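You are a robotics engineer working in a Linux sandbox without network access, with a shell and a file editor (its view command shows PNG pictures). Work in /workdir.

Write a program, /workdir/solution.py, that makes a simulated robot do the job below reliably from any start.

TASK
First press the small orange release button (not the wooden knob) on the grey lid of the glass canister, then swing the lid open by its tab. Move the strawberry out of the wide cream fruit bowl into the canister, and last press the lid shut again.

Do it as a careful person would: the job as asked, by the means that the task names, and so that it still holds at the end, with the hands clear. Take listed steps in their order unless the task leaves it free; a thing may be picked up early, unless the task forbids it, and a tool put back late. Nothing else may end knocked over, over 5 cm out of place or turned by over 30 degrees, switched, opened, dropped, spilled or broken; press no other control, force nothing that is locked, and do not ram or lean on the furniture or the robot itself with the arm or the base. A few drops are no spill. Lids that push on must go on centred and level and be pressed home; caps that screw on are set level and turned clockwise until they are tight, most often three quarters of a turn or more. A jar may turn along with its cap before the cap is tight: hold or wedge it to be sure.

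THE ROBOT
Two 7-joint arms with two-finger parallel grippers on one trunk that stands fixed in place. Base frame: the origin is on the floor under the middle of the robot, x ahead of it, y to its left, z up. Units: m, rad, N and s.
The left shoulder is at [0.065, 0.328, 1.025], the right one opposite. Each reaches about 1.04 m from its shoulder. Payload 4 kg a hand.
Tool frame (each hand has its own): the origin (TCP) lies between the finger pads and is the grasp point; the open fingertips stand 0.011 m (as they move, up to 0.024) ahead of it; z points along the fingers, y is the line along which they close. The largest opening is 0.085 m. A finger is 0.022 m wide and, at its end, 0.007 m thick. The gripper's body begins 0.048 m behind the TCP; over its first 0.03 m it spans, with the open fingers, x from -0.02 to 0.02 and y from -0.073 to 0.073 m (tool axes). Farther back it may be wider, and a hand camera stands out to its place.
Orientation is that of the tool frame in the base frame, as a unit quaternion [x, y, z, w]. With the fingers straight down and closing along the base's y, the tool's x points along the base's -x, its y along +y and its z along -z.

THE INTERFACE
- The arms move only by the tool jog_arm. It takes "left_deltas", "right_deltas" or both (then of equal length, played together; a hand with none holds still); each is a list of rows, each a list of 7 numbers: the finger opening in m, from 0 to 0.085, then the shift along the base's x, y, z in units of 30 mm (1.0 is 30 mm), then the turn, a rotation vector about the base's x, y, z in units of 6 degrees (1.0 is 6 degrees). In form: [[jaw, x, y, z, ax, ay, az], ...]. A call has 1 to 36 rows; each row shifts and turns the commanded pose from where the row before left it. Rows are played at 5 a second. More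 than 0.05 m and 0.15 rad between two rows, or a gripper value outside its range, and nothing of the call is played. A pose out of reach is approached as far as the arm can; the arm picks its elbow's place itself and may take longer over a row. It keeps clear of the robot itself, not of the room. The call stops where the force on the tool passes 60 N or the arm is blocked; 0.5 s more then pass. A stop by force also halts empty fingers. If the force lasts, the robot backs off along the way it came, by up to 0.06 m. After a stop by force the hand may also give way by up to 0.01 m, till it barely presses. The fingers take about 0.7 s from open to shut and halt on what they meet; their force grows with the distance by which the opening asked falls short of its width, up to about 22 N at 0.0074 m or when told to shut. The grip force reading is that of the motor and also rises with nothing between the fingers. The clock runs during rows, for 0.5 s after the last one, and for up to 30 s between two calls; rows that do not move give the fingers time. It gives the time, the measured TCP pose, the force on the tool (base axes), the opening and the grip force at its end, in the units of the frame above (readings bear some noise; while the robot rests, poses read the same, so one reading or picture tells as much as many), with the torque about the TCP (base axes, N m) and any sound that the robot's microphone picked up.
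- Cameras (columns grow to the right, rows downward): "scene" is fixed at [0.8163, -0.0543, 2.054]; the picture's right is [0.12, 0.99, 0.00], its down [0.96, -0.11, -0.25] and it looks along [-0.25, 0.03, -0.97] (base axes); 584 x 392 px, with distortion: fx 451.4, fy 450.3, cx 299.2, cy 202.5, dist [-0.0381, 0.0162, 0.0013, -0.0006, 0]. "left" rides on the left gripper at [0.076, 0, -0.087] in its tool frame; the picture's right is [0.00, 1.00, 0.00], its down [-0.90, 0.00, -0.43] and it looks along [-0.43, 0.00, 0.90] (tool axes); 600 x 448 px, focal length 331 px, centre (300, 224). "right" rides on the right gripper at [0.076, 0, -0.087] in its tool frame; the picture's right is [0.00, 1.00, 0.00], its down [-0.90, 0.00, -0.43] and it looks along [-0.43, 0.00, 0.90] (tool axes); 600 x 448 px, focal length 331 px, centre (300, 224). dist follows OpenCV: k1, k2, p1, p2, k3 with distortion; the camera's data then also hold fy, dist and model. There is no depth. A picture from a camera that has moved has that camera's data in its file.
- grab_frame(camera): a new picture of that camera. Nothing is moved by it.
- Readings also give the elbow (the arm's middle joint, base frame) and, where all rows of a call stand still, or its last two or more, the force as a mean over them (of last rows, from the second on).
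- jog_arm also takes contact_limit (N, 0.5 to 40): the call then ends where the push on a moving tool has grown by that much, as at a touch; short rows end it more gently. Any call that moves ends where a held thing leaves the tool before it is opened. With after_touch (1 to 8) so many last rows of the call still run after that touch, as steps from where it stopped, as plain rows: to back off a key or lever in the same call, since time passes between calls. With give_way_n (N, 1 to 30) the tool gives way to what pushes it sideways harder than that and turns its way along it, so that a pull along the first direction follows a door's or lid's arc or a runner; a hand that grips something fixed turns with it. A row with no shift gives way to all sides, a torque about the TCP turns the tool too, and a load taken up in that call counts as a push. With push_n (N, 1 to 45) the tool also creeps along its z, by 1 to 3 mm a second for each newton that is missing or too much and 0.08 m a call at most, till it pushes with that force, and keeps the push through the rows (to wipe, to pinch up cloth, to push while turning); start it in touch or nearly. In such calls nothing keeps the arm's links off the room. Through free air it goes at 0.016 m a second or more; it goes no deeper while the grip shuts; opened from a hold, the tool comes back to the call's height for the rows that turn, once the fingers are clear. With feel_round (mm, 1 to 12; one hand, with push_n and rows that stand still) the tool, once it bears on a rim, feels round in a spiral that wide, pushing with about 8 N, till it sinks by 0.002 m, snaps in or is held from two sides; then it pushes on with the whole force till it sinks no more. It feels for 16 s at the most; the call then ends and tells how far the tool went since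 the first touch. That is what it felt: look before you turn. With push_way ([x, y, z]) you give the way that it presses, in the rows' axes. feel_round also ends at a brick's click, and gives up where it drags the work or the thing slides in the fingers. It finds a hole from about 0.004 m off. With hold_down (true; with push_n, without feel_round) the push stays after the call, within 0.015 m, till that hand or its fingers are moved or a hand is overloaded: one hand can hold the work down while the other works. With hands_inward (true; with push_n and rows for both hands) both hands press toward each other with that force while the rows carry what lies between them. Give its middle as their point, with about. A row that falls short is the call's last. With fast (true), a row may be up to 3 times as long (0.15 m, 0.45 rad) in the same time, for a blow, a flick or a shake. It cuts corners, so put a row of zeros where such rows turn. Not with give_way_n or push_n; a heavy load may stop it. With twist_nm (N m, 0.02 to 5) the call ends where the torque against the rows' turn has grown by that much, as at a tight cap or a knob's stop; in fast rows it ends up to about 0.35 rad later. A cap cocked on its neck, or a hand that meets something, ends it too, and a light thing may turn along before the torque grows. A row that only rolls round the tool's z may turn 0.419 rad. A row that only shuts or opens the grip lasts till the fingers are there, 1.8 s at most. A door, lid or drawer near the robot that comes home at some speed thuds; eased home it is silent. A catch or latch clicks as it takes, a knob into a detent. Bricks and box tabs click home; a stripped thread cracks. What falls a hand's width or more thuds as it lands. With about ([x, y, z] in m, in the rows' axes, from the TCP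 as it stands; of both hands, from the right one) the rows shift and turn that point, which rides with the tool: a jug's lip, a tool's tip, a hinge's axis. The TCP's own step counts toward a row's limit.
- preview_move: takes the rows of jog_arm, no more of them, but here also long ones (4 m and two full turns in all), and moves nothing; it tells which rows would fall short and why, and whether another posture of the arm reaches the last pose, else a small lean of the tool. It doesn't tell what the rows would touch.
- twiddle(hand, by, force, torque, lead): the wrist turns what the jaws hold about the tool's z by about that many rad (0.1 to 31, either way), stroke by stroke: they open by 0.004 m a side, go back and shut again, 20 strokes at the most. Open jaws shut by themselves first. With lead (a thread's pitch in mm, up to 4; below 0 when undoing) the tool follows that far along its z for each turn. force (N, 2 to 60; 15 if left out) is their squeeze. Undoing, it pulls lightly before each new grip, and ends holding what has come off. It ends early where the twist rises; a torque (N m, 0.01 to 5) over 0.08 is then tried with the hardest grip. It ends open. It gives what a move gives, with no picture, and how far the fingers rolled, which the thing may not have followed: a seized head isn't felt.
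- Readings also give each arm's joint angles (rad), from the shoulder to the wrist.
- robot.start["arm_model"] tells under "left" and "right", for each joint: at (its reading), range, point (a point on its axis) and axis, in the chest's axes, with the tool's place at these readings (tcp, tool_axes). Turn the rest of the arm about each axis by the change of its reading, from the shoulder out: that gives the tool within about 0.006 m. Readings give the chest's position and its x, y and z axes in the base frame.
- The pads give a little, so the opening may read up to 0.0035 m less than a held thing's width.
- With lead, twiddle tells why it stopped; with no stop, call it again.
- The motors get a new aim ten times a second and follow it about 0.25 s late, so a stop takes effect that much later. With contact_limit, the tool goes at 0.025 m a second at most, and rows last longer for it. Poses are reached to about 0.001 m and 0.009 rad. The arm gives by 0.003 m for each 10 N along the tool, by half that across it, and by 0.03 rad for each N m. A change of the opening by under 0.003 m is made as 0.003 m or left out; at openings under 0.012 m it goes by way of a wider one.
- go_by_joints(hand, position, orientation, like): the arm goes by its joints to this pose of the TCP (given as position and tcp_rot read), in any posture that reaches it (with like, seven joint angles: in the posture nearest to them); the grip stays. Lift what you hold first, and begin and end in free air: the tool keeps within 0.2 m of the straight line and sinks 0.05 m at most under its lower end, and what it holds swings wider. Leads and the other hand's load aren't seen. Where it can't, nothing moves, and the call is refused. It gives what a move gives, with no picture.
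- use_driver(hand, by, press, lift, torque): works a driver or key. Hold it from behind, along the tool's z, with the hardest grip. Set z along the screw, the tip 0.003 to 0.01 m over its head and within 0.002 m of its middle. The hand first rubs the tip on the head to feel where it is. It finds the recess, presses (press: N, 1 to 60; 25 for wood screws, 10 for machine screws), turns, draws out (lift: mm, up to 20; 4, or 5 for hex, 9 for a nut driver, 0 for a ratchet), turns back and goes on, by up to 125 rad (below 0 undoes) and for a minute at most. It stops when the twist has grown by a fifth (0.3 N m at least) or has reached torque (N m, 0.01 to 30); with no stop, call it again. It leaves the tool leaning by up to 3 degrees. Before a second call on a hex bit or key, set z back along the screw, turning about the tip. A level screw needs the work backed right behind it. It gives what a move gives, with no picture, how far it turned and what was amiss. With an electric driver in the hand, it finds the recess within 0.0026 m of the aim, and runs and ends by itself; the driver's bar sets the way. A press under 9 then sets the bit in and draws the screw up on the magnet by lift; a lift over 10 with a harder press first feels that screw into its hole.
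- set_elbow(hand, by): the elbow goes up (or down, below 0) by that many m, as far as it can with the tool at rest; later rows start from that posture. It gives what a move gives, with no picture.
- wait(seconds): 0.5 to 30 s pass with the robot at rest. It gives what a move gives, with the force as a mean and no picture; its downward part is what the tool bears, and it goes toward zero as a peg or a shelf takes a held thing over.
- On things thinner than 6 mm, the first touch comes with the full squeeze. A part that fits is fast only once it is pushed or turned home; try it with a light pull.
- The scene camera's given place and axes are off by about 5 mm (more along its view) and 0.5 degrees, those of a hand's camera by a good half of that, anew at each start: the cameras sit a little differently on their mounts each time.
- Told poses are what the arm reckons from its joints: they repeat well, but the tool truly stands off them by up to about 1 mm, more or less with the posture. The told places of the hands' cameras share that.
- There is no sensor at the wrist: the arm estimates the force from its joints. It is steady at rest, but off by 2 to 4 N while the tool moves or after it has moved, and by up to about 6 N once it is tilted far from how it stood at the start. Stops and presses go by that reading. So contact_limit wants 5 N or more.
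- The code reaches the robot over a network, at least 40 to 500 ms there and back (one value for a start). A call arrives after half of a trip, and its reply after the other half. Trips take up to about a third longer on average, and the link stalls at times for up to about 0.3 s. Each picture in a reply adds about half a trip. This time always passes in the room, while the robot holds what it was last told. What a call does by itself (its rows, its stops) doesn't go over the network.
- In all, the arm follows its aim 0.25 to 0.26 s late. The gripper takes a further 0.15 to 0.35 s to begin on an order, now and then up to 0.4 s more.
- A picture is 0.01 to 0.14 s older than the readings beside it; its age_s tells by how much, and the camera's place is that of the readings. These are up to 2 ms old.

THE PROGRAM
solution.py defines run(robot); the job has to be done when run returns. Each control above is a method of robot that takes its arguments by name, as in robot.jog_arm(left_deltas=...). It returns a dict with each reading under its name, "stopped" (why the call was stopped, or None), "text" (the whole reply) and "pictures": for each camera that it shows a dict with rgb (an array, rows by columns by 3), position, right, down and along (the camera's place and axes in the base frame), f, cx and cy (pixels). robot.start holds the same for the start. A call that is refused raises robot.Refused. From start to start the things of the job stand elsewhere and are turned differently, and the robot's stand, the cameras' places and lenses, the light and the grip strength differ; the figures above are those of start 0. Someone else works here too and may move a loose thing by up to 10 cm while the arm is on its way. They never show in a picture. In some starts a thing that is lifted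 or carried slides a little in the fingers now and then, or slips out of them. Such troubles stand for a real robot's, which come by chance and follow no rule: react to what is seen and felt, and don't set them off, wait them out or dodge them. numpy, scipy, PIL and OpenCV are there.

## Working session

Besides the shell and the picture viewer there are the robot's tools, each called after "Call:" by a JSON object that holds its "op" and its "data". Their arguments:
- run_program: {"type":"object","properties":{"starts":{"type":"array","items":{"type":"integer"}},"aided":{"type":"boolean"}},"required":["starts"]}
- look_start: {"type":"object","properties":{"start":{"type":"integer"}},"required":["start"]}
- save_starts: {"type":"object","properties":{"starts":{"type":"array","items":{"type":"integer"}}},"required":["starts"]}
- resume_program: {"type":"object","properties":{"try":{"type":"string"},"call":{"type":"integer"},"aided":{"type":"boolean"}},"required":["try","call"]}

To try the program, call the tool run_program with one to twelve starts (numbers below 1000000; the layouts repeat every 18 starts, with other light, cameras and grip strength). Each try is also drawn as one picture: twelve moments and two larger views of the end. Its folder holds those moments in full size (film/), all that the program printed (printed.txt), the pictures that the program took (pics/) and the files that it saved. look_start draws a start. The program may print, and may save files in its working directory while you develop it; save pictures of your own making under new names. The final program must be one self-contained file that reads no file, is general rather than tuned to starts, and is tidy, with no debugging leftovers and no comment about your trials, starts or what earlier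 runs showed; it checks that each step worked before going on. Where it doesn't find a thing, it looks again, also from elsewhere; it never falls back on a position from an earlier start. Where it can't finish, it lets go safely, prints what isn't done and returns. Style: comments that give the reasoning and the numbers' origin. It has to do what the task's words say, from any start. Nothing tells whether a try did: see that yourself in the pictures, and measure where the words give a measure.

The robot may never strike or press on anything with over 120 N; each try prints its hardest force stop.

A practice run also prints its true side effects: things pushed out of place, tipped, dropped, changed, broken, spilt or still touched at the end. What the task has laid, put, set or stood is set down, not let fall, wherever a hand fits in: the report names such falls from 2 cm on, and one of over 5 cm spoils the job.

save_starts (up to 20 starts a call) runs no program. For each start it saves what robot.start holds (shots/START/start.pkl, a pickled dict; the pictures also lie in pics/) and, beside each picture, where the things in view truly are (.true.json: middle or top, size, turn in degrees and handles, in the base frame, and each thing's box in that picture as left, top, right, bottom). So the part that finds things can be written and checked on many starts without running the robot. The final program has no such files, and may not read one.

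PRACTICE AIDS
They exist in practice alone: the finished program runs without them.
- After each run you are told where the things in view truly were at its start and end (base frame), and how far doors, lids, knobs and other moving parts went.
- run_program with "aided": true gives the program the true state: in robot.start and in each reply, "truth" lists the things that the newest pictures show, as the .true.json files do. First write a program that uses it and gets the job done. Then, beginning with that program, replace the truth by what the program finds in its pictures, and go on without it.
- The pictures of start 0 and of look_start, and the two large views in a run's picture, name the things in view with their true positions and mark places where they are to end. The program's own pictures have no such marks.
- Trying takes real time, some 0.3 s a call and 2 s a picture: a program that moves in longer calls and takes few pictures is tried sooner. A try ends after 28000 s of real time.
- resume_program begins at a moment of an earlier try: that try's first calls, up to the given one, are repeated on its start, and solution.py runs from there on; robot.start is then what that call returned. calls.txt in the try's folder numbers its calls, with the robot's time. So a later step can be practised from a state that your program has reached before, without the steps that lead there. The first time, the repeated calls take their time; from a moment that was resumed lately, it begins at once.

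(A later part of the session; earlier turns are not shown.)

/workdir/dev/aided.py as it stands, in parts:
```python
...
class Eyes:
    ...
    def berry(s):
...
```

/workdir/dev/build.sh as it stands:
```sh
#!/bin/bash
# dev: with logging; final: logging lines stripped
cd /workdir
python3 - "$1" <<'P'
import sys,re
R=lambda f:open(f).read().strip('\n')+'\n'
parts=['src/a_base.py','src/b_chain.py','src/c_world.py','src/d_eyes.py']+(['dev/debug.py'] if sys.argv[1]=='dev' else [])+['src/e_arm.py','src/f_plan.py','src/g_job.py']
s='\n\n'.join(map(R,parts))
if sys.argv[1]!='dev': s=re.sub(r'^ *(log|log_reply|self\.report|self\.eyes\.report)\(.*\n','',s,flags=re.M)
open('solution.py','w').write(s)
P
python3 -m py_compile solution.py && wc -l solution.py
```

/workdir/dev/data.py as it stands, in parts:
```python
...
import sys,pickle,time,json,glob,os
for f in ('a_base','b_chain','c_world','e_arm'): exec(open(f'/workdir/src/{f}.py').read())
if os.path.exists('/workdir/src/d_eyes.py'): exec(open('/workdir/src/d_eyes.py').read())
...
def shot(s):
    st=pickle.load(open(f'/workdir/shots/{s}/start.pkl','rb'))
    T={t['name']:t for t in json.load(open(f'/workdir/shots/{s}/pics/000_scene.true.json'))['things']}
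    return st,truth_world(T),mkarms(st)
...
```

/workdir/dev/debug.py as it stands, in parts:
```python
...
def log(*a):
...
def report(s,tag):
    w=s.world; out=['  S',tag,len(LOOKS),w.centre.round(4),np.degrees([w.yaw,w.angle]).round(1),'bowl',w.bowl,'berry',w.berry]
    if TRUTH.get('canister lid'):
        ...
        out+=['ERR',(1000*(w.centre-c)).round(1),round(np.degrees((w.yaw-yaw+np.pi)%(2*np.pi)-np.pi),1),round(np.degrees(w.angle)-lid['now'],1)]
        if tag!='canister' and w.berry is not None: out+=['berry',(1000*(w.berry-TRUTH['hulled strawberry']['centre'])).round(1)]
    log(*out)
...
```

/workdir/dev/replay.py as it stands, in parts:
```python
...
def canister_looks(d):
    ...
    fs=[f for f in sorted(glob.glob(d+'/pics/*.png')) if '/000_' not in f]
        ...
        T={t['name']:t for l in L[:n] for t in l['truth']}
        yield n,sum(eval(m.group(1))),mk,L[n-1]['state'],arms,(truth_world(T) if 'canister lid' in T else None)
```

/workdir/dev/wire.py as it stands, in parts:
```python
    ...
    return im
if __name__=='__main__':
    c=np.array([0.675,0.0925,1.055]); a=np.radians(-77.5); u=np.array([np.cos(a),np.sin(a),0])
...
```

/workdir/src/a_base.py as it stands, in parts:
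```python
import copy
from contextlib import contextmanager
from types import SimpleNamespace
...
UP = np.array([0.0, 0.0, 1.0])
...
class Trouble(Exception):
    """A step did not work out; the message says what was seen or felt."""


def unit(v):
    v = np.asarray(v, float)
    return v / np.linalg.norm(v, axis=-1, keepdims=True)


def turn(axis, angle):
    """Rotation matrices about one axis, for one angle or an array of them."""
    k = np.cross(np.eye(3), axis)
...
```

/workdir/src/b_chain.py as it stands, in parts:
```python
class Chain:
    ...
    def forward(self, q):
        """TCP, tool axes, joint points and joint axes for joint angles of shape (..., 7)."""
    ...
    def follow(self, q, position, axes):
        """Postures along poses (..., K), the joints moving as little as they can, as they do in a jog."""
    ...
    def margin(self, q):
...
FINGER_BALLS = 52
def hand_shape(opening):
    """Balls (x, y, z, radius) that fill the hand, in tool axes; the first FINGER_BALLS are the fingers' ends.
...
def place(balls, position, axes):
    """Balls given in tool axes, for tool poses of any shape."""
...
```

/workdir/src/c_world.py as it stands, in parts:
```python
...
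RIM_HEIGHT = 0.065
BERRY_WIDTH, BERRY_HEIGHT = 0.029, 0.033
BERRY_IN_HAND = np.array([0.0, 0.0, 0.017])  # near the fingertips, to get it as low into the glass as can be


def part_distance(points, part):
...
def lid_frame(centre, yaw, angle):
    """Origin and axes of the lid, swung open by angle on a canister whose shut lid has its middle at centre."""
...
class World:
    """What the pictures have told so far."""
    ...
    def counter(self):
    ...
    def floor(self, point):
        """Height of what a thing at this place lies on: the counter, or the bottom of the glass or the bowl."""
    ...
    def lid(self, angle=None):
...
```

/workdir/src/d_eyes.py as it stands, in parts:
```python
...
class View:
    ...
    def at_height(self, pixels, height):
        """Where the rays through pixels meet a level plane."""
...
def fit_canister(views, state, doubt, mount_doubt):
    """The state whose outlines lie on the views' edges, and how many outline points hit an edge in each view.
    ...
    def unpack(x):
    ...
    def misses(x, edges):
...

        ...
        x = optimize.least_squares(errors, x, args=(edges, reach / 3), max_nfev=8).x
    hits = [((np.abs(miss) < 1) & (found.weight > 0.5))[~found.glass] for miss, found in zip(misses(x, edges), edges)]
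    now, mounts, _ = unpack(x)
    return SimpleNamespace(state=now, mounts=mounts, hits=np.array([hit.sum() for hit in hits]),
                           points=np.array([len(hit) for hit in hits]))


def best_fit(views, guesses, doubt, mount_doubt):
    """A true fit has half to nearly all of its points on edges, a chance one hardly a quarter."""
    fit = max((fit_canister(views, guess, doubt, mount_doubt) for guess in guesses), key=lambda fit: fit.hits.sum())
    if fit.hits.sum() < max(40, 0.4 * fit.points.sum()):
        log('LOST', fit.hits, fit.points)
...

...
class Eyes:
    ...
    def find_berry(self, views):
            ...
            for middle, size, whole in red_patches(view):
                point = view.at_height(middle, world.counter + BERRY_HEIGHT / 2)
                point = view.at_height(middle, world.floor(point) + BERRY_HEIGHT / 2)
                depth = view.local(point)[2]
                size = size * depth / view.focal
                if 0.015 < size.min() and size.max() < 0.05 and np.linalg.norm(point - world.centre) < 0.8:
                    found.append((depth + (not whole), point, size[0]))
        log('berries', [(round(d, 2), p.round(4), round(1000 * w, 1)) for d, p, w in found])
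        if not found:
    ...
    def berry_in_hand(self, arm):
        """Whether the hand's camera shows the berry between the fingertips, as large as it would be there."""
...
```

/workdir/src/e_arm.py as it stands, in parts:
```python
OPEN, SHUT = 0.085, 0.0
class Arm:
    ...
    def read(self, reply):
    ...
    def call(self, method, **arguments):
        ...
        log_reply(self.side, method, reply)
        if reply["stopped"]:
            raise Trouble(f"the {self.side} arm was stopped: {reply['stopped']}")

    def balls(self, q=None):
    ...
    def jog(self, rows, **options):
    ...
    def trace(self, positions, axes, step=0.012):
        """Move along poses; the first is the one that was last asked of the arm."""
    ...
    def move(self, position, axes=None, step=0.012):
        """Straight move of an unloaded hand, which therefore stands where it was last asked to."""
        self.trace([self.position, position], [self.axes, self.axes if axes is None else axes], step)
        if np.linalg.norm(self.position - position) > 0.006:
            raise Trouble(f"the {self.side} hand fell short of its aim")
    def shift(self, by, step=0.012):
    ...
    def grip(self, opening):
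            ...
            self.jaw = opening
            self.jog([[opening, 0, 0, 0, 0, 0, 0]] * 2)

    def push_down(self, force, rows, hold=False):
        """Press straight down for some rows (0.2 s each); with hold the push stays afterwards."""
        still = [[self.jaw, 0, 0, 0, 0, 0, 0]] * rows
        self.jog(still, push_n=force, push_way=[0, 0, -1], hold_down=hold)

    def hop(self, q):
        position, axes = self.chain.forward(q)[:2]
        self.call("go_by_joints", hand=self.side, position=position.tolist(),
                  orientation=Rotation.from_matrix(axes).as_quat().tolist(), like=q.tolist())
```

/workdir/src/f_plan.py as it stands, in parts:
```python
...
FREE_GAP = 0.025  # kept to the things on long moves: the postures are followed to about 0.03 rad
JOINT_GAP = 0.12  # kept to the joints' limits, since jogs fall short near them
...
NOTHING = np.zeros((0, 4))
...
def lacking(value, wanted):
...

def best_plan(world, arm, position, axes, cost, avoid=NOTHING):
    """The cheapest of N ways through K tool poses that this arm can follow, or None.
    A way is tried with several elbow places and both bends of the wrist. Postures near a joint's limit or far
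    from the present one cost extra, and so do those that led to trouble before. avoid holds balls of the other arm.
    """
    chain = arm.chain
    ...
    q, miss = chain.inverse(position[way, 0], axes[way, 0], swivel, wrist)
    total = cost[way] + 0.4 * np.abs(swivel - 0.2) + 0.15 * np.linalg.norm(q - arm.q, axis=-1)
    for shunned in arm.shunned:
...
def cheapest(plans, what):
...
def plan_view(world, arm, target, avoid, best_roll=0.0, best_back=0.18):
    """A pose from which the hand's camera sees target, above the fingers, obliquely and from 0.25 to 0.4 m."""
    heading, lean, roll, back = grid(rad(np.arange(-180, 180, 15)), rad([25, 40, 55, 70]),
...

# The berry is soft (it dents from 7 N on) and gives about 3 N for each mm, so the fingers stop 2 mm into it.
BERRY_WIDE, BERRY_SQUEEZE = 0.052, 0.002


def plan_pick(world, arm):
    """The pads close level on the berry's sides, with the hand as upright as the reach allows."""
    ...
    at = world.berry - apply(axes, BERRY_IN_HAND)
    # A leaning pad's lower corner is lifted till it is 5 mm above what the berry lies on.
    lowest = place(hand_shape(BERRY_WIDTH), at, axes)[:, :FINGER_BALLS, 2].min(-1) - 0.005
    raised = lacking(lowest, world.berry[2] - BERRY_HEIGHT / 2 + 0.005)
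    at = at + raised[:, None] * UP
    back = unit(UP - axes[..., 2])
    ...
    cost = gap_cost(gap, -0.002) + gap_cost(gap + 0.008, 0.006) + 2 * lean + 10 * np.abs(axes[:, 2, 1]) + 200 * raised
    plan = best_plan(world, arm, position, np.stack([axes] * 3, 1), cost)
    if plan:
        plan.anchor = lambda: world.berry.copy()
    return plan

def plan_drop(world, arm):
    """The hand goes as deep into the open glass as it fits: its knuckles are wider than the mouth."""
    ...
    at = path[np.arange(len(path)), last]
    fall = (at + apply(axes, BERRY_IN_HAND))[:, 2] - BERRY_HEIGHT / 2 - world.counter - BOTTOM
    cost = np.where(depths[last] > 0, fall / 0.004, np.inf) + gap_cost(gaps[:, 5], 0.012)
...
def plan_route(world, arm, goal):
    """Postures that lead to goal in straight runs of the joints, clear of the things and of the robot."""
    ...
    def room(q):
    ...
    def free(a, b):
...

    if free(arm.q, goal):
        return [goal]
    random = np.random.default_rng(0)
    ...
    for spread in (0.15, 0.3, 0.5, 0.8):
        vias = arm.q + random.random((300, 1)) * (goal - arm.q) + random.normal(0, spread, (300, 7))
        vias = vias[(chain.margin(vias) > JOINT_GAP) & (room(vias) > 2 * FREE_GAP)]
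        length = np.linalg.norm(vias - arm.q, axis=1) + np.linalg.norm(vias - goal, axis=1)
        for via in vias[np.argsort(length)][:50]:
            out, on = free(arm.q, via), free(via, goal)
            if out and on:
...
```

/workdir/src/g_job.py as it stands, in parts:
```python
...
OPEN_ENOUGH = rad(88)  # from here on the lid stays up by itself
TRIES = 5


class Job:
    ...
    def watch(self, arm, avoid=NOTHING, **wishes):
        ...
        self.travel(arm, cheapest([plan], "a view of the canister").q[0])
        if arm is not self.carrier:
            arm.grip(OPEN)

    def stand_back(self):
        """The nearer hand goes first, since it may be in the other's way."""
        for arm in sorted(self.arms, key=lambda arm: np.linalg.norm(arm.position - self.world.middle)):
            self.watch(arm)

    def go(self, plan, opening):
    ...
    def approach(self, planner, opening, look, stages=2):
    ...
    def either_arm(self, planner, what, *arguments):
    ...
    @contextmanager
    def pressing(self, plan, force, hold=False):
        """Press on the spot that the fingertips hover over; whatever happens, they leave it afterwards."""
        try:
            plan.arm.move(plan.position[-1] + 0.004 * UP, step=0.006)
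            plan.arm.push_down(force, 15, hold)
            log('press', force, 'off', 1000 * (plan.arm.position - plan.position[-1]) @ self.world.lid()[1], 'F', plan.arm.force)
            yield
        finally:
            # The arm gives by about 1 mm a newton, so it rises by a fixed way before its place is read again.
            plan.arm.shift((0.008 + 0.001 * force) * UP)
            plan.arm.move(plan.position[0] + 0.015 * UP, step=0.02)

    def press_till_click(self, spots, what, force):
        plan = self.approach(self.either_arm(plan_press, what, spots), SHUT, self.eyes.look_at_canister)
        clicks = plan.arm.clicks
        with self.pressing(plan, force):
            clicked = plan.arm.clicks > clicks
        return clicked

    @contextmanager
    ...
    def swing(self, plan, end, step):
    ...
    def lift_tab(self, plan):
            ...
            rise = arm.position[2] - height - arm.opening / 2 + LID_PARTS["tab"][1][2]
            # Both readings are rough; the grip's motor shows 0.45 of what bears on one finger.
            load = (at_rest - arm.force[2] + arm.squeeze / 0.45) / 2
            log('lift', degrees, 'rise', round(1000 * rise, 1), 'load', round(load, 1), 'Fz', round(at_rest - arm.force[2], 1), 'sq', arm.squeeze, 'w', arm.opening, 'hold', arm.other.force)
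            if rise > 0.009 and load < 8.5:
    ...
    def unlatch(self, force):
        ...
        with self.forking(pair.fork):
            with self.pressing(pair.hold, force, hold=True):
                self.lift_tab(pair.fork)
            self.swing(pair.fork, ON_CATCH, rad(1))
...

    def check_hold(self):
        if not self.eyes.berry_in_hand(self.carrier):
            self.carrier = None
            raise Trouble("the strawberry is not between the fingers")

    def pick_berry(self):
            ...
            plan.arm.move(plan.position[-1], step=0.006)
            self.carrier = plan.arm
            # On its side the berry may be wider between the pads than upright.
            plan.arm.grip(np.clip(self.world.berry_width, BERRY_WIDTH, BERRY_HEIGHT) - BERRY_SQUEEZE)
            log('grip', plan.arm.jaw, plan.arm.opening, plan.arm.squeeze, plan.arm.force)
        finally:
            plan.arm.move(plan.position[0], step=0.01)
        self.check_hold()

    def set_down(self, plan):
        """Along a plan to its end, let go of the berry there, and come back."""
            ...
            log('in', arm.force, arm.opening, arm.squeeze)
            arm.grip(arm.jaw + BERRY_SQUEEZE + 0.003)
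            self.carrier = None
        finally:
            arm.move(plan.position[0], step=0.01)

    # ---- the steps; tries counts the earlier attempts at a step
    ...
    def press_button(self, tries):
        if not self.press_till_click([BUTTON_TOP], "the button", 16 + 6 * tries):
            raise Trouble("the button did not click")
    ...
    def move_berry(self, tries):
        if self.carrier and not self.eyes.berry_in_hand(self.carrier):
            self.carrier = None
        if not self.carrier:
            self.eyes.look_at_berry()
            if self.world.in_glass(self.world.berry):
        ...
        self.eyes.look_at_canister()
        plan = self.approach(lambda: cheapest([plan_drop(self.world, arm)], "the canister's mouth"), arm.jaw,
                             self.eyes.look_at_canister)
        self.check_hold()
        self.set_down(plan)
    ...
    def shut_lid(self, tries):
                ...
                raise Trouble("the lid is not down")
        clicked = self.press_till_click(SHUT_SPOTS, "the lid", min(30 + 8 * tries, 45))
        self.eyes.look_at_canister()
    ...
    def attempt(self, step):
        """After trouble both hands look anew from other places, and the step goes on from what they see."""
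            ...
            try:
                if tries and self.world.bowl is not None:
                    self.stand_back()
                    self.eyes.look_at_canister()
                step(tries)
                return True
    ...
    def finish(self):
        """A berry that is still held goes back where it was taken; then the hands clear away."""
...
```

```bash
cd /workdir; cp -r src dev/src_020; python3 - <<'P'
def sub(f,a,b):
    s=open(f).read(); assert s.count(a)==1,(f,a,s.count(a)); open(f,'w').write(s.replace(a,b))
A,C,D,E,F,G=('src/%s.py'%n for n in ('a_base','c_world','d_eyes','e_arm','f_plan','g_job'))
sub(A,'from contextlib import contextmanager','from contextlib import contextmanager, suppress')
sub(A,'''what was seen or felt."""
''','''what was seen or felt."""


class Slip(Trouble):
    """The berry lost touch with a finger. Only a picture tells whether it fell or merely slid a little."""


class Blocked(Trouble):
    """The arm stayed too far behind its aim."""
''')
sub(C,'''BERRY_WIDTH, BERRY_HEIGHT = 0.029, 0.033
BERRY_IN_HAND = np.array([0.0, 0.0, 0.017])  # near the fingertips, to get it as low into the glass as can be
''','''BERRY_WIDTH, BERRY_HEIGHT = 0.029, 0.033
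BERRY_WAIST = 0.011  # it is a cone that is widest this far above its foot; its place is that of this waist
BERRY_IN_HAND = np.array([-0.0055, 0.0, 0.0185])  # 5.5 mm inside both edges of a leaning pad's lowest corner
''')
sub(D,'''    hits = [((np.abs(miss) < 1) & (found.weight > 0.5))[~found.glass] for miss, found in zip(misses(x, edges), edges)]
    now, mounts, _ = unpack(x)
    return SimpleNamespace(state=now, mounts=mounts, hits=np.array([hit.sum() for hit in hits]),
                           points=np.array([len(hit) for hit in hits]))
''','''    hits = [((np.abs(miss) < 1) & (found.weight > 0.5)).sum() for miss, found in zip(misses(x, edges), edges)]
    points = [(1 - 0.5 * found.glass).sum() for found in edges]  # only about half of the clear glass's outline shows
    now, mounts, _ = unpack(x)
    return SimpleNamespace(state=now, mounts=mounts, hits=np.array(hits), points=np.array(points))
''')
sub(D,'''    fit = max((fit_canister(views, guess, doubt, mount_doubt) for guess in guesses), key=lambda fit: fit.hits.sum())
''','''    fits = [fit_canister(views, guess, doubt, mount_doubt) for guess in guesses]
    fit = max(fits, key=lambda fit: (fit.hits - 0.25 * fit.points).sum())
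''')
sub(D,'''                point = view.at_height(middle, world.counter + BERRY_HEIGHT / 2)
                point = view.at_height(middle, world.floor(point) + BERRY_HEIGHT / 2)
''','''                point = view.at_height(middle, world.counter + BERRY_WAIST)
                point = view.at_height(middle, world.floor(point) + BERRY_WAIST)
''')
sub(D,'''                    found.append((depth + (not whole), point, size[0]))
''','''                    found.append((depth + (not whole), point, size[0] + 0.0015))  # its blurred edge is not red
''')
sub(E,'''        if reply["stopped"]:
            raise Trouble(f"the {self.side} arm was stopped: {reply['stopped']}")
''','''        why = reply["stopped"]
        if why:
            kind = Slip if "left the tool" in why else Blocked if "blocked" in why else Trouble
            raise kind(f"the {self.side} arm was {why}")
''')
sub(E,'''        self.trace([self.position, position], [self.axes, self.axes if axes is None else axes], step)
''','''        axes = self.axes if axes is None else axes
        for _ in range(3):
            with suppress(Slip):  # the hand must not be left halfway, in the bowl or in the glass
                self.trace([self.position, position], [self.axes, axes], step)
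                break
''')
sub(E,'''            self.jog([[opening, 0, 0, 0, 0, 0, 0]] * 2)
''','''            with suppress(Slip):
                self.jog([[opening, 0, 0, 0, 0, 0, 0]] * 2)
''')
sub(E,'''        self.jog(still, push_n=force, push_way=[0, 0, -1], hold_down=hold)
''','''        try:
            self.jog(still, push_n=force, push_way=[0, 0, -1], hold_down=hold)
        except Blocked:  # that ends the push; under a lighter one the arm gives less
            self.jog(still, push_n=0.7 * force, push_way=[0, 0, -1], hold_down=hold)
''')
sub(F,'obliquely and from 0.25 to 0.4 m','obliquely and from 0.25 to 0.5 m')
sub(F,'''    # A leaning pad's lower corner is lifted till it is 5 mm above what the berry lies on.
    lowest = place(hand_shape(BERRY_WIDTH), at, axes)[:, :FINGER_BALLS, 2].min(-1) - 0.005
    raised = lacking(lowest, world.berry[2] - BERRY_HEIGHT / 2 + 0.005)
''','''    # The pads' lowest corner, 5 mm under its ball, stays 3 mm above what the berry lies on.
    lowest = place(hand_shape(BERRY_WIDTH), at, axes)[:, :FINGER_BALLS, 2].min(-1) - 0.005
    raised = lacking(lowest, world.berry[2] - BERRY_WAIST + 0.003)
''')
sub(F,'- BERRY_HEIGHT / 2 - world.counter','- BERRY_WAIST - world.counter')
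sub(F,'''# The berry is soft (it dents from 7 N on) and gives about 3 N for each mm, so the fingers stop 2 mm into it.
BERRY_WIDE, BERRY_SQUEEZE = 0.052, 0.002
''','''BERRY_WIDE = 0.052  # room for the berry's length, the error of its place and a few mm more
''')
sub(G,'''        """The nearer hand goes first, since it may be in the other's way."""
        for arm in sorted(self.arms, key=lambda arm: np.linalg.norm(arm.position - self.world.middle)):
            self.watch(arm)
''','''        """The nearer hand goes first, since it may be in the other's way; one with the berry stays over the counter."""
        for arm in sorted(self.arms, key=lambda arm: np.linalg.norm(arm.position - self.world.middle)):
            if arm is not self.carrier:
                self.watch(arm)
''')
sub(G,'''        if arm is not self.carrier:
            arm.grip(OPEN)
''','''        arm.grip(OPEN)
''')
sub(G,'''    def pressing(self, plan, force, hold=False):
        """Press on the spot that the fingertips hover over; whatever happens, they leave it afterwards."""
        try:
            plan.arm.move(plan.position[-1] + 0.004 * UP, step=0.006)
            plan.arm.push_down(force, 15, hold)
            log('press', force, 'off', 1000 * (plan.arm.position - plan.position[-1]) @ self.world.lid()[1], 'F', plan.arm.force)
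            yield
        finally:
            # The arm gives by about 1 mm a newton, so it rises by a fixed way before its place is read again.
            plan.arm.shift((0.008 + 0.001 * force) * UP)
            plan.arm.move(plan.position[0] + 0.015 * UP, step=0.02)

    def press_till_click(self, spots, what, force):
        plan = self.approach(self.either_arm(plan_press, what, spots), SHUT, self.eyes.look_at_canister)
        clicks = plan.arm.clicks
        with self.pressing(plan, force):
            clicked = plan.arm.clicks > clicks
        return clicked
''','''    def touching(self, plan):
        """Come down to the spot that the fingertips hover over; whatever happens, they leave it afterwards."""
        try:
            plan.arm.move(plan.position[-1] + 0.004 * UP, step=0.006)
            yield
        finally:
            log('press', 'off', 1000 * (plan.arm.position - plan.position[-1]) @ self.world.lid()[1], 'F', plan.arm.force)
            # The arm gives by about 1 mm a newton, so it rises by that much before its place is read again.
            plan.arm.shift((0.008 + 0.001 * abs(plan.arm.force[2])) * UP)
            plan.arm.move(plan.position[0] + 0.015 * UP, step=0.02)

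    def press_till_click(self, spots, what, forces):
        """Press with each force in turn, long enough for air to stream in; True once a click is heard."""
        plan = self.approach(self.either_arm(plan_press, what, spots), SHUT, self.eyes.look_at_canister)
        clicks = plan.arm.clicks
        with self.touching(plan):
            for force in forces:
                plan.arm.push_down(force, 30)
                if plan.arm.clicks > clicks:
                    return True
        return False
''')
sub(G,'''            with self.pressing(pair.hold, force, hold=True):
''','''            with self.touching(pair.hold):
                pair.hold.arm.push_down(force, 15, hold=True)
''')
sub(G,'''    def check_hold(self):
        if not self.eyes.berry_in_hand(self.carrier):
            self.carrier = None
            raise Trouble("the strawberry is not between the fingers")
''','''    def holds_berry(self):
        if self.carrier and not self.eyes.berry_in_hand(self.carrier):
            self.carrier = None
        return self.carrier is not None

    def squeeze_berry(self, arm):
        """Soft food dents from 7 N on, and the berry gives about 3 N for each mm.

        So the fingers stop 2 mm into it, and go on by 0.8 mm at a time only while the motor feels under 2 N.
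        """
        width = np.clip(self.world.berry_width, BERRY_WIDTH, BERRY_HEIGHT)  # on its side it is wider than upright
        for opening in np.arange(width - 0.002, BERRY_WIDTH - 0.004, -0.0008):
            arm.grip(opening + 0.004)  # the fingers make no step under 3 mm
            arm.grip(opening)
            log('grip', arm.jaw, arm.opening, arm.squeeze, arm.force)
            if arm.squeeze > 2 * MOTOR_SHARE:
                break
''')
sub(G,'''            self.carrier = plan.arm
            # On its side the berry may be wider between the pads than upright.
            plan.arm.grip(np.clip(self.world.berry_width, BERRY_WIDTH, BERRY_HEIGHT) - BERRY_SQUEEZE)
            log('grip', plan.arm.jaw, plan.arm.opening, plan.arm.squeeze, plan.arm.force)
        finally:
            plan.arm.move(plan.position[0], step=0.01)
        self.check_hold()
''','''            self.carrier = plan.arm
            self.squeeze_berry(plan.arm)
        finally:
            plan.arm.move(plan.position[0], step=0.01)
        if not self.holds_berry():
            raise Trouble("the strawberry did not come up with the fingers")
''')
sub(G,'''            arm.grip(arm.jaw + BERRY_SQUEEZE + 0.003)
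            self.carrier = None
        finally:
            arm.move(plan.position[0], step=0.01)
''','''            arm.grip(max(arm.jaw + 0.005, BERRY_WIDTH + 0.003))
        finally:
            arm.move(plan.position[0], step=0.01)
        if self.holds_berry():
            raise Trouble("the strawberry did not leave the fingers")
''')
sub(G,'''"the button", 16 + 6 * tries)''','''"the button", (16, 24, 32))''')
sub(G,'''        if self.carrier and not self.eyes.berry_in_hand(self.carrier):
            self.carrier = None
        if not self.carrier:
''','''        if not self.carrier:
''')
sub(G,'''        self.check_hold()
        self.set_down(plan)
''','''        if not self.holds_berry():
            arm.move(plan.position[0])
            raise Trouble("the strawberry is no longer between the fingers")
        self.set_down(plan)
''')
sub(G,'''"the lid", min(30 + 8 * tries, 45))''','''"the lid", (20, 30, 42))''')
sub(G,'''                if tries and self.world.bowl is not None:
                    self.stand_back()
''','''                if tries and self.world.bowl is not None:
                    self.holds_berry()
                    self.stand_back()
''')
sub(G,'''            # Both readings are rough; the grip's motor shows 0.45 of what bears on one finger.
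            load = (at_rest - arm.force[2] + arm.squeeze / 0.45) / 2
''','''            load = (at_rest - arm.force[2] + arm.squeeze / MOTOR_SHARE) / 2  # both readings are rough
''')
sub(G,'''TRIES = 5
''','''MOTOR_SHARE = 0.45  # the grip's motor shows this much of what bears on a finger, by the arm's own force reading
TRIES = 5
''')
P
dev/build.sh dev; cat dev/start.py
```

```text
1361 solution.py
START={'arm_model': {'left': {'at': [1.97205, -0.65764, 1.10584, 1.61862, 0.59708, 1.80956, 2.33508], 'range': [[-3.05433, 3.05433], [-2.19911, 2.19911], [-3.05433, 3.05433], [0.03491, 2.53073], [-3.05433, 3.05433], [-2.04204, 2.04204], [-3.05433, 3.05433]], 'point': [[0.06, 0.33, -0.1284], [0.0649, 0.3279, 0.0], [0.121, 0.4438, 0.1665], [0.1669, 0.5591, 0.3365], [0.3026, 0.4098, 0.3891], [0.3736, 0.3353, 0.4141], [0.3734, 0.3353, 0.2467]], 'axis': [[0.0, 0.0, -1.0], [0.9206, -0.3906, 0.0], [0.2388, 0.5627, 0.7914], [0.6891, 0.4761, -0.5464], [0.672, -0.7019, 0.2359], [0.7223, 0.6916, 0.0], [-0.0003, 0.0004, -1.0]], 'slides': [False, False, False, False, False, False, False], 'tcp': [0.3734, 0.3353, 0.1046], 'tool_axes': [[-1.0, 0.0006, 0.0004], [0.0006, 1.0, 0.0004], [-0.0003, 0.0004, -1.0]]}, 'right': {'at': [2.00695, -0.69813, 1.07582, 1.61809, 0.62779, 1.84272, 2.28237], 'range': [[-3.05433, 3.05433], [-2.19911, 2.19911], [-3.05433, 3.05433], [0.03491, 2.53073], [-3.05433, 3.05433], [-2.04204, 2.04204], [-3.05433, 3.05433]], 'point': [[0.06, -0.33, -0.1284], [0.0649, -0.3277, 0.0], [0.1278, -0.4476, 0.1612], [0.1804, -0.5675, 0.3259], [0.3072, -0.4131, 0.3856], [0.3738, -0.3359, 0.414], [0.3737, -0.3357, 0.2466]], 'axis': [[0.0, 0.0, 1.0], [-0.9064, -0.4225, 0.0], [-0.2716, 0.5826, -0.7661], [-0.7153, 0.4103, 0.5656], [-0.6303, -0.7283, -0.2688], [-0.7561, 0.6544, -0.0002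], [-0.0003, -0.0001, 1.0]], 'slides': [False, False, False, False, False, False, False], 'tcp': [0.3738, -0.3357, 0.1045], 'tool_axes': [[-1.0, 0.0018, -0.0003], [0.0018, 1.0, 0.0001], [0.0003, 0.0001, -1.0]]}}, 'chest axes': [[1.0, 0.0, 0.0], [0.0, 1.0, 0.0], [0.0, 0.0, 1.0]], 'chest position': [0.0002, 0.0, 1.0247]}
```

```bash
cd /workdir; cat > dev/fake.py <<'E'
# kinematic dry run of the whole job with true places
import sys,pickle,time,json,glob
for f in ('a_base','b_chain','c_world','d_eyes','e_arm','f_plan','g_job'): exec(open(f'/workdir/src/{f}.py').read())
np.set_printoptions(precision=3,suppress=True,linewidth=220)
def log(*a): pass
def truth_world(T):
    w=World(); lid=T['canister lid']; ax=np.array(lid['axis'])
    u=np.cross(UP,ax); w.yaw=np.arctan2(u[1],u[0]); w.angle=rad(lid['now'])
    w.centre=np.array(lid['centre'])-lid_frame(np.zeros(3),w.yaw,w.angle)[0]
    b=T['hulled strawberry']
    w.berry=np.array(b['centre']); a=rad(b['yaw']+90); w.bowl=w.berry[:2]+0.06*np.array([np.cos(a),np.sin(a)])
    w.berry[2]=w.floor(w.berry)+BERRY_WAIST
    return w
def dry(s,change=None):
    st=pickle.load(open(f'/workdir/shots/{s}/start.pkl','rb'))
    T={t['name']:t for t in json.load(open(f'/workdir/shots/{s}/pics/000_scene.true.json'))['things']}
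    job=Job(SimpleNamespace(start=st)); w=job.world; w.__dict__.update(truth_world(T).__dict__)
    if change: change(w)
    path=[]; berry0=w.berry.copy(); hops=[0]
    def call(arm,method,**k):
        if method=='go_by_joints':
            qs=np.linspace(arm.q,k['like'],10); hops[0]+=1
        else:
            rows=np.array(k[arm.side+'_deltas']); P=arm.position+np.cumsum(rows[:,1:4]*0.03,0); R=[arm.axes]
            for r in rows: R.append(Rotation.from_rotvec(r[4:]*rad(6)).as_matrix()@R[-1])
            qs,miss=arm.chain.follow(arm.q,P,np.array(R[1:])); arm.opening=arm.jaw; arm.squeeze=1.5
            if miss>0.003 or arm.chain.margin(qs).min()<0: print('   JOG SHORT',miss,arm.chain.margin(qs).min())
            if 'push_n' in k: arm.clicks+=1; w.angle=0.0
        if arm is job.carrier: path.extend(arm.chain.forward(qs)[0])
        arm.q=qs[-1]; arm.position,arm.axes=arm.chain.forward(arm.q)[:2]
    Arm.call=call
    e=job.eyes; e.look_at_canister=lambda:None; e.look_at_berry=lambda:None
    def in_hand(arm):
        if arm.jaw>0.03: w.berry=np.append(w.centre[:2],0.93); return False
        return True
    e.berry_in_hand=in_hand
    Job.lift_tab=lambda s,plan:s.swing(plan,rad(7),rad(2))
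    def survey(tries):
        for roll, back in ((rad(60), 0.3), (rad(-60), 0.18), (0.0, 0.18)):
            for arm in job.arms: job.watch(arm, best_roll=roll * arm.chain.outward, best_back=back)
    ok=all(job.attempt(step) for step in (survey,job.press_button,job.open_lid,job.move_berry,job.shut_lid)); job.finish()
    out=f'{s} {"ok" if ok else "FAILED"} hops {hops[0]}'
    if path:
        p=np.array(path); a,b=berry0[:2],w.centre[:2]; t=np.clip((p[:,:2]-a)@(b-a)/((b-a)@(b-a)),0,1)
        out+=f' carry: aside {np.linalg.norm(p[:,:2]-a-t[:,None]*(b-a),axis=1).max():.3f} high {p[:,2].max()-w.counter:.3f} length {np.linalg.norm(np.diff(p,axis=0),axis=1).sum():.2f}'
    print(out,flush=True); return ok
if __name__=='__main__':
    for s in eval(sys.argv[1]): dry(s)
E
export OMP_NUM_THREADS=1 OPENBLAS_NUM_THREADS=1; (timeout 560 python3 dev/fake.py 'range(0,9)' > /tmp/f1.txt 2>&1 &); time timeout 560 python3 dev/fake.py 'range(9,18)' > /tmp/f2.txt 2>&1; sleep 5; cat /tmp/f1.txt /tmp/f2.txt
```

```text
0 ok hops 48 carry: aside 0.030 high 0.253 length 0.60
1 ok hops 55 carry: aside 0.055 high 0.234 length 0.67
2 ok hops 45 carry: aside 0.022 high 0.237 length 0.56
3 ok hops 52 carry: aside 0.076 high 0.608 length 1.26
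4 ok hops 52 carry: aside 0.034 high 0.546 length 1.12
5 ok hops 42 carry: aside 0.027 high 0.246 length 0.59
6 ok hops 60 carry: aside 0.042 high 0.241 length 0.58
7 ok hops 50 carry: aside 0.031 high 0.193 length 0.68
8 ok hops 38 carry: aside 0.016 high 0.212 length 0.66
9 ok hops 58 carry: aside 0.159 high 0.477 length 1.30
10 ok hops 51 carry: aside 0.035 high 0.238 length 0.62
11 ok hops 62 carry: aside 0.031 high 0.231 length 0.55
12 ok hops 55 carry: aside 0.027 high 0.254 length 0.59
13 ok hops 49 carry: aside 0.017 high 0.205 length 0.60
14 ok hops 47 carry: aside 0.030 high 0.464 length 0.94
15 ok hops 60 carry: aside 0.083 high 0.203 length 0.64
16 ok hops 42 carry: aside 0.025 high 0.237 length 0.58
17 ok hops 50 carry: aside 0.034 high 0.429 length 0.95
real	1m42.965s
user	1m35.334s
sys	0m5.793s
```

```bash
cd /workdir; cat > dev/t_carry.py <<'E'
exec(open('/workdir/dev/fake.py').read().split("if __name__")[0])
_tr=Job.travel
def travel(s,arm,goal):
    if arm is s.carrier:
        r=plan_route(s.world,arm,goal); print('   from',arm.q.round(2),'to',goal.round(2),'vias',len(r)-1,[round(arm.chain.forward(v)[0][2]-s.world.counter,2) for v in r])
    _tr(s,arm,goal)
Job.travel=travel
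for s in eval(sys.argv[1]): dry(s)
E
export OMP_NUM_THREADS=1 OPENBLAS_NUM_THREADS=1; python3 dev/t_carry.py '[3,4,9]' > /tmp/f1.txt 2>&1 &  python3 dev/t_carry.py '[14,17,15]'; wait; cat /tmp/f1.txt
```

```text
   from [ 0.27  0.88 -0.    0.56  0.07  1.54 -0.4 ] to [ 0.63  0.89 -0.    0.28  0.1   1.89  0.33] vias 1 [np.float64(0.46), np.float64(0.19)]
14 ok hops 47 carry: aside 0.030 high 0.464 length 0.94
   from [ 0.33  0.92  0.    0.57  0.09  1.23 -0.21] to [ 1.06  0.77  0.    0.73  0.59  1.49 -1.33] vias 1 [np.float64(0.43), np.float64(0.18)]
17 ok hops 50 carry: aside 0.034 high 0.429 length 0.95
   from [ 0.35  1.    0.    0.57  0.3   0.88 -0.46] to [ 0.29  0.7  -0.54  0.87  0.17  1.2   0.38] vias 1 [np.float64(0.2), np.float64(0.18)]
15 ok hops 60 carry: aside 0.083 high 0.203 length 0.64
   from [ 0.21  0.88 -0.    0.57 -0.08  1.54  0.44] to [ 0.9   0.98 -0.    0.23  0.48  1.83 -1.28] vias 1 [np.float64(0.61), np.float64(0.18)]
3 ok hops 52 carry: aside 0.076 high 0.608 length 1.26
   from [ 0.33  0.92  0.    0.58  0.09  1.22 -0.21] to [ 0.67  0.45  0.    1.23  0.08  1.   -0.17] vias 1 [np.float64(0.55), np.float64(0.18)]
4 ok hops 52 carry: aside 0.034 high 0.546 length 1.12
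   from [ 0.2   1.07  0.43  0.35  2.48 -1.2  -2.65] to [ 0.76  0.62  0.    0.81 -0.    1.59 -1.16] vias 0 [np.float64(0.19)]
9 ok hops 58 carry: aside 0.159 high 0.477 length 1.30
```

```bash
cd /workdir; python3 - <<'P'
def sub(f,a,b):
    s=open(f).read(); assert s.count(a)==1,(f,a,s.count(a)); open(f,'w').write(s.replace(a,b))
F='src/f_plan.py'
sub(F,'''        vias = arm.q + random.random((300, 1)) * (goal - arm.q) + random.normal(0, spread, (300, 7))
        vias = vias[(chain.margin(vias) > JOINT_GAP) & (room(vias) > 2 * FREE_GAP)]
        length = np.linalg.norm(vias - arm.q, axis=1) + np.linalg.norm(vias - goal, axis=1)
        for via in vias[np.argsort(length)][:50]:
''','''        vias = arm.q + random.random((600, 1)) * (goal - arm.q) + random.normal(0, spread, (600, 7))
        vias = vias[(chain.margin(vias) > JOINT_GAP) & (room(vias) > 2 * FREE_GAP)]
        for via in vias[np.argsort(length(arm.q, vias) + length(vias, goal))][:100]:
''')
sub(F,'''    if free(arm.q, goal):
''','''    def length(a, b):
        # The tool's own way counts most (0.1 m as 1 rad), which keeps a carried berry low over the counter.
        return np.linalg.norm(b - a, axis=-1) + 10 * np.linalg.norm(chain.forward(b)[0] - chain.forward(a)[0], axis=-1)

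    if free(arm.q, goal):
''')
sub(F,'''def best_plan(world, arm, position, axes, cost, avoid=NOTHING):''','''def best_plan(world, arm, position, axes, cost, avoid=NOTHING, sloth=0.15):''')
sub(F,'''    from the present one cost extra, and so do those that led to trouble before. avoid holds balls of the other arm.
''','''    from the present one (sloth for each rad) cost extra, and so do those that led to trouble before. avoid holds
    balls of the other arm.
''')
sub(F,'+ 0.15 * np.linalg.norm(q - arm.q, axis=-1)','+ sloth * np.linalg.norm(q - arm.q, axis=-1)')
sub(F,'''def plan_drop(world, arm):''','''def plan_drop(world, arm, sloth=0.0):''')
sub(F,'''np.stack([axes] * 3, 1), cost)
    if plan:
        plan.anchor = lambda: world.centre.copy()''','''np.stack([axes] * 3, 1), cost, sloth=sloth)
    if plan:
        plan.anchor = lambda: world.centre.copy()''')
sub('src/g_job.py','''        plan = self.approach(lambda: cheapest([plan_drop(self.world, arm)], "the canister's mouth"), arm.jaw,
                             self.eyes.look_at_canister)
''','''        # The posture changes little with the berry in the fingers, or the wrist would swing it high.
        plan = self.approach(lambda: cheapest([plan_drop(self.world, arm, sloth=0.8)], "the canister's mouth"), arm.jaw,
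                             self.eyes.look_at_canister)
''')
P
export OMP_NUM_THREADS=1 OPENBLAS_NUM_THREADS=1; (timeout 560 python3 dev/fake.py 'range(0,9)' > /tmp/f1.txt 2>&1 &); time timeout 560 python3 dev/fake.py 'range(9,18)' > /tmp/f2.txt 2>&1; sleep 8; cat /tmp/f1.txt /tmp/f2.txt
```

```text
0 ok hops 48 carry: aside 0.031 high 0.184 length 0.52
1 ok hops 54 carry: aside 0.015 high 0.191 length 0.62
2 ok hops 46 carry: aside 0.014 high 0.190 length 0.49
3 ok hops 52 carry: aside 0.068 high 0.604 length 1.25
4 ok hops 52 carry: aside 0.153 high 0.189 length 0.66
5 ok hops 42 carry: aside 0.030 high 0.183 length 0.51
6 ok hops 59 carry: aside 0.035 high 0.194 length 0.51
7 ok hops 51 carry: aside 0.037 high 0.193 length 0.66
8 ok hops 37 carry: aside 0.017 high 0.192 length 0.63
9 ok hops 60 carry: aside 0.027 high 0.185 length 0.73
10 ok hops 49 carry: aside 0.019 high 0.183 length 0.57
11 ok hops 57 carry: aside 0.046 high 0.204 length 0.53
12 ok hops 56 carry: aside 0.027 high 0.193 length 0.51
13 ok hops 46 carry: aside 0.026 high 0.200 length 0.60
14 ok hops 48 carry: aside 0.120 high 0.286 length 0.70
15 ok hops 60 carry: aside 0.075 high 0.198 length 0.61
16 ok hops 42 carry: aside 0.033 high 0.191 length 0.52
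17 ok hops 50 carry: aside 0.040 high 0.361 length 0.84
real	1m39.067s
user	1m31.823s
sys	0m5.029s
```

```bash
cd /workdir; cat > dev/t_pick.py <<'E'
exec(open('/workdir/dev/fake.py').read().split("if __name__")[0])
rng=np.random.default_rng(1)
for s in eval(sys.argv[1]):
    st=pickle.load(open(f'/workdir/shots/{s}/start.pkl','rb'))
    T={t['name']:t for t in json.load(open(f'/workdir/shots/{s}/pics/000_scene.true.json'))['things']}
    job=Job(SimpleNamespace(start=st)); w=job.world; w.__dict__.update(truth_world(T).__dict__); w.angle=WIDE_OPEN
    b0=w.berry.copy(); out=[]
    for r in (0.06,0.085):
        for a in range(0,360,45):
            p=w.bowl+r*np.array([np.cos(rad(a)),np.sin(rad(a))])
            w.berry=np.append(p,b0[2]); pl=[plan_pick(w,arm) for arm in job.arms]; pl=[x for x in pl if x]
            far=np.linalg.norm(p-b0[:2])>0.101
            out.append((f'{min(x.cost for x in pl):4.1f}' if pl else 'NONE')+('*' if far else ' '))
        out.append('|')
    print(s,w.bowl,*out,flush=True)
E
export OMP_NUM_THREADS=1 OPENBLAS_NUM_THREADS=1; (timeout 560 python3 dev/t_pick.py 'range(0,9)' > /tmp/f1.txt 2>&1 &); time timeout 560 python3 dev/t_pick.py 'range(9,18)' > /tmp/f2.txt 2>&1; sleep 8; cat /tmp/f1.txt /tmp/f2.txt
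```

```text
0 [ 0.935 -0.087]  2.6*  2.6   2.3   2.5   2.4   2.8   2.3*  2.4* |  6.0*  6.0*  9.2   6.8   2.9   4.4*  8.3*  7.9* |
1 [0.894 0.15 ]  2.2*  2.0*  1.8   1.6   1.5   1.7   1.9   2.1* |  2.4*  5.0*  7.4*  2.7   2.2   4.8   6.7*  3.0* |
2 [0.86  0.007]  2.2*  2.0*  1.8   1.6   1.6   1.6   1.8   2.0* |  3.2*  2.6*  6.3*  2.5   2.6   2.4   6.2*  2.7* |
3 [0.77  0.205]  1.4*  1.3*  1.1*  0.9   0.9   0.9   1.2   1.4  |  2.3*  2.5*  3.8*  1.4*  1.4   2.1   3.1   2.1* |
4 [0.881 0.1  ]  2.2*  2.0*  1.8   1.5   1.5   1.7   2.0   2.1* |  2.4*  6.1*  6.8*  2.5   2.2   6.8   6.5*  2.7* |
5 [ 0.912 -0.091]  2.3*  2.3   2.0   1.9   1.6   1.6   1.9*  2.1* |  2.9*  4.2*  8.0   5.9   2.3   3.4*  7.7*  6.3* |
6 [0.743 0.177]  1.3*  1.2*  1.0*  0.8   0.8   0.9   1.1   1.3  |  2.1*  2.1*  3.4*  1.5*  1.3   1.8   2.7   2.3* |
7 [0.927 0.217]  2.3*  2.2*  1.9*  1.7   1.6   1.8   2.0   2.3  |  2.6*  5.6*  8.4*  4.3*  2.3   5.0   8.9   4.4* |
8 [0.843 0.231]  1.7*  1.6*  1.4*  1.2   1.1   1.3   1.5   1.7  |  2.2*  2.6*  6.0*  2.0*  1.7   3.2   5.2   2.1* |
9 [ 0.955 -0.177]  2.5*  2.4   2.2   2.7   2.2   3.0   2.1*  2.3* |  5.1*  6.4*  9.6   5.9   2.7   4.7*  8.9*  7.1* |
10 [0.779 0.213]  1.5*  1.3*  1.1*  0.9   0.9   1.0   1.2   1.4  |  2.3*  2.3*  4.0*  1.6*  1.4   2.1   3.4   2.1* |
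11 [0.849 0.05 ]  2.1*  1.9*  1.7   1.5   1.4   1.6   1.9   2.1* |  2.3*  5.3*  5.9*  2.3   2.2   4.0   5.7*  2.5* |
12 [ 0.877 -0.029]  2.3*  2.3   2.0   1.8   1.6   1.6   1.8*  2.1* |  2.7*  2.9*  6.5   6.2   2.5   2.4*  6.6*  6.5* |
13 [0.781 0.293]  1.4*  1.3*  1.1*  0.9   0.9   1.0   1.2   1.4  |  2.2*  2.1*  4.4*  1.7*  1.4   1.7   4.2   2.3* |
14 [0.773 0.207]  1.4*  1.3*  1.1*  0.9   0.9   1.0   1.2   1.4  |  2.3*  2.8*  3.9*  1.5*  1.4   2.4   3.1   2.2* |
15 [0.994 0.1  ] NONE* NONE* NONE   6.4   6.1  NONE   5.7  NONE* | NONE* NONE* 10.8*  6.5   5.5   8.7  NONE* NONE* |
16 [ 0.86  -0.014]  2.2*  2.1*  1.8   1.6   1.6   1.6   1.8   2.0* |  2.6*  2.5*  6.1*  2.5   2.4   2.3   6.1*  2.9* |
17 [ 0.863 -0.14 ]  2.0*  1.9   1.8   1.5   1.4   1.4   1.6*  1.9* |  2.3*  2.4*  5.6   4.4   2.0   2.2*  6.3*  4.2* |
real	3m5.775s
user	2m42.586s
sys	0m19.556s
```

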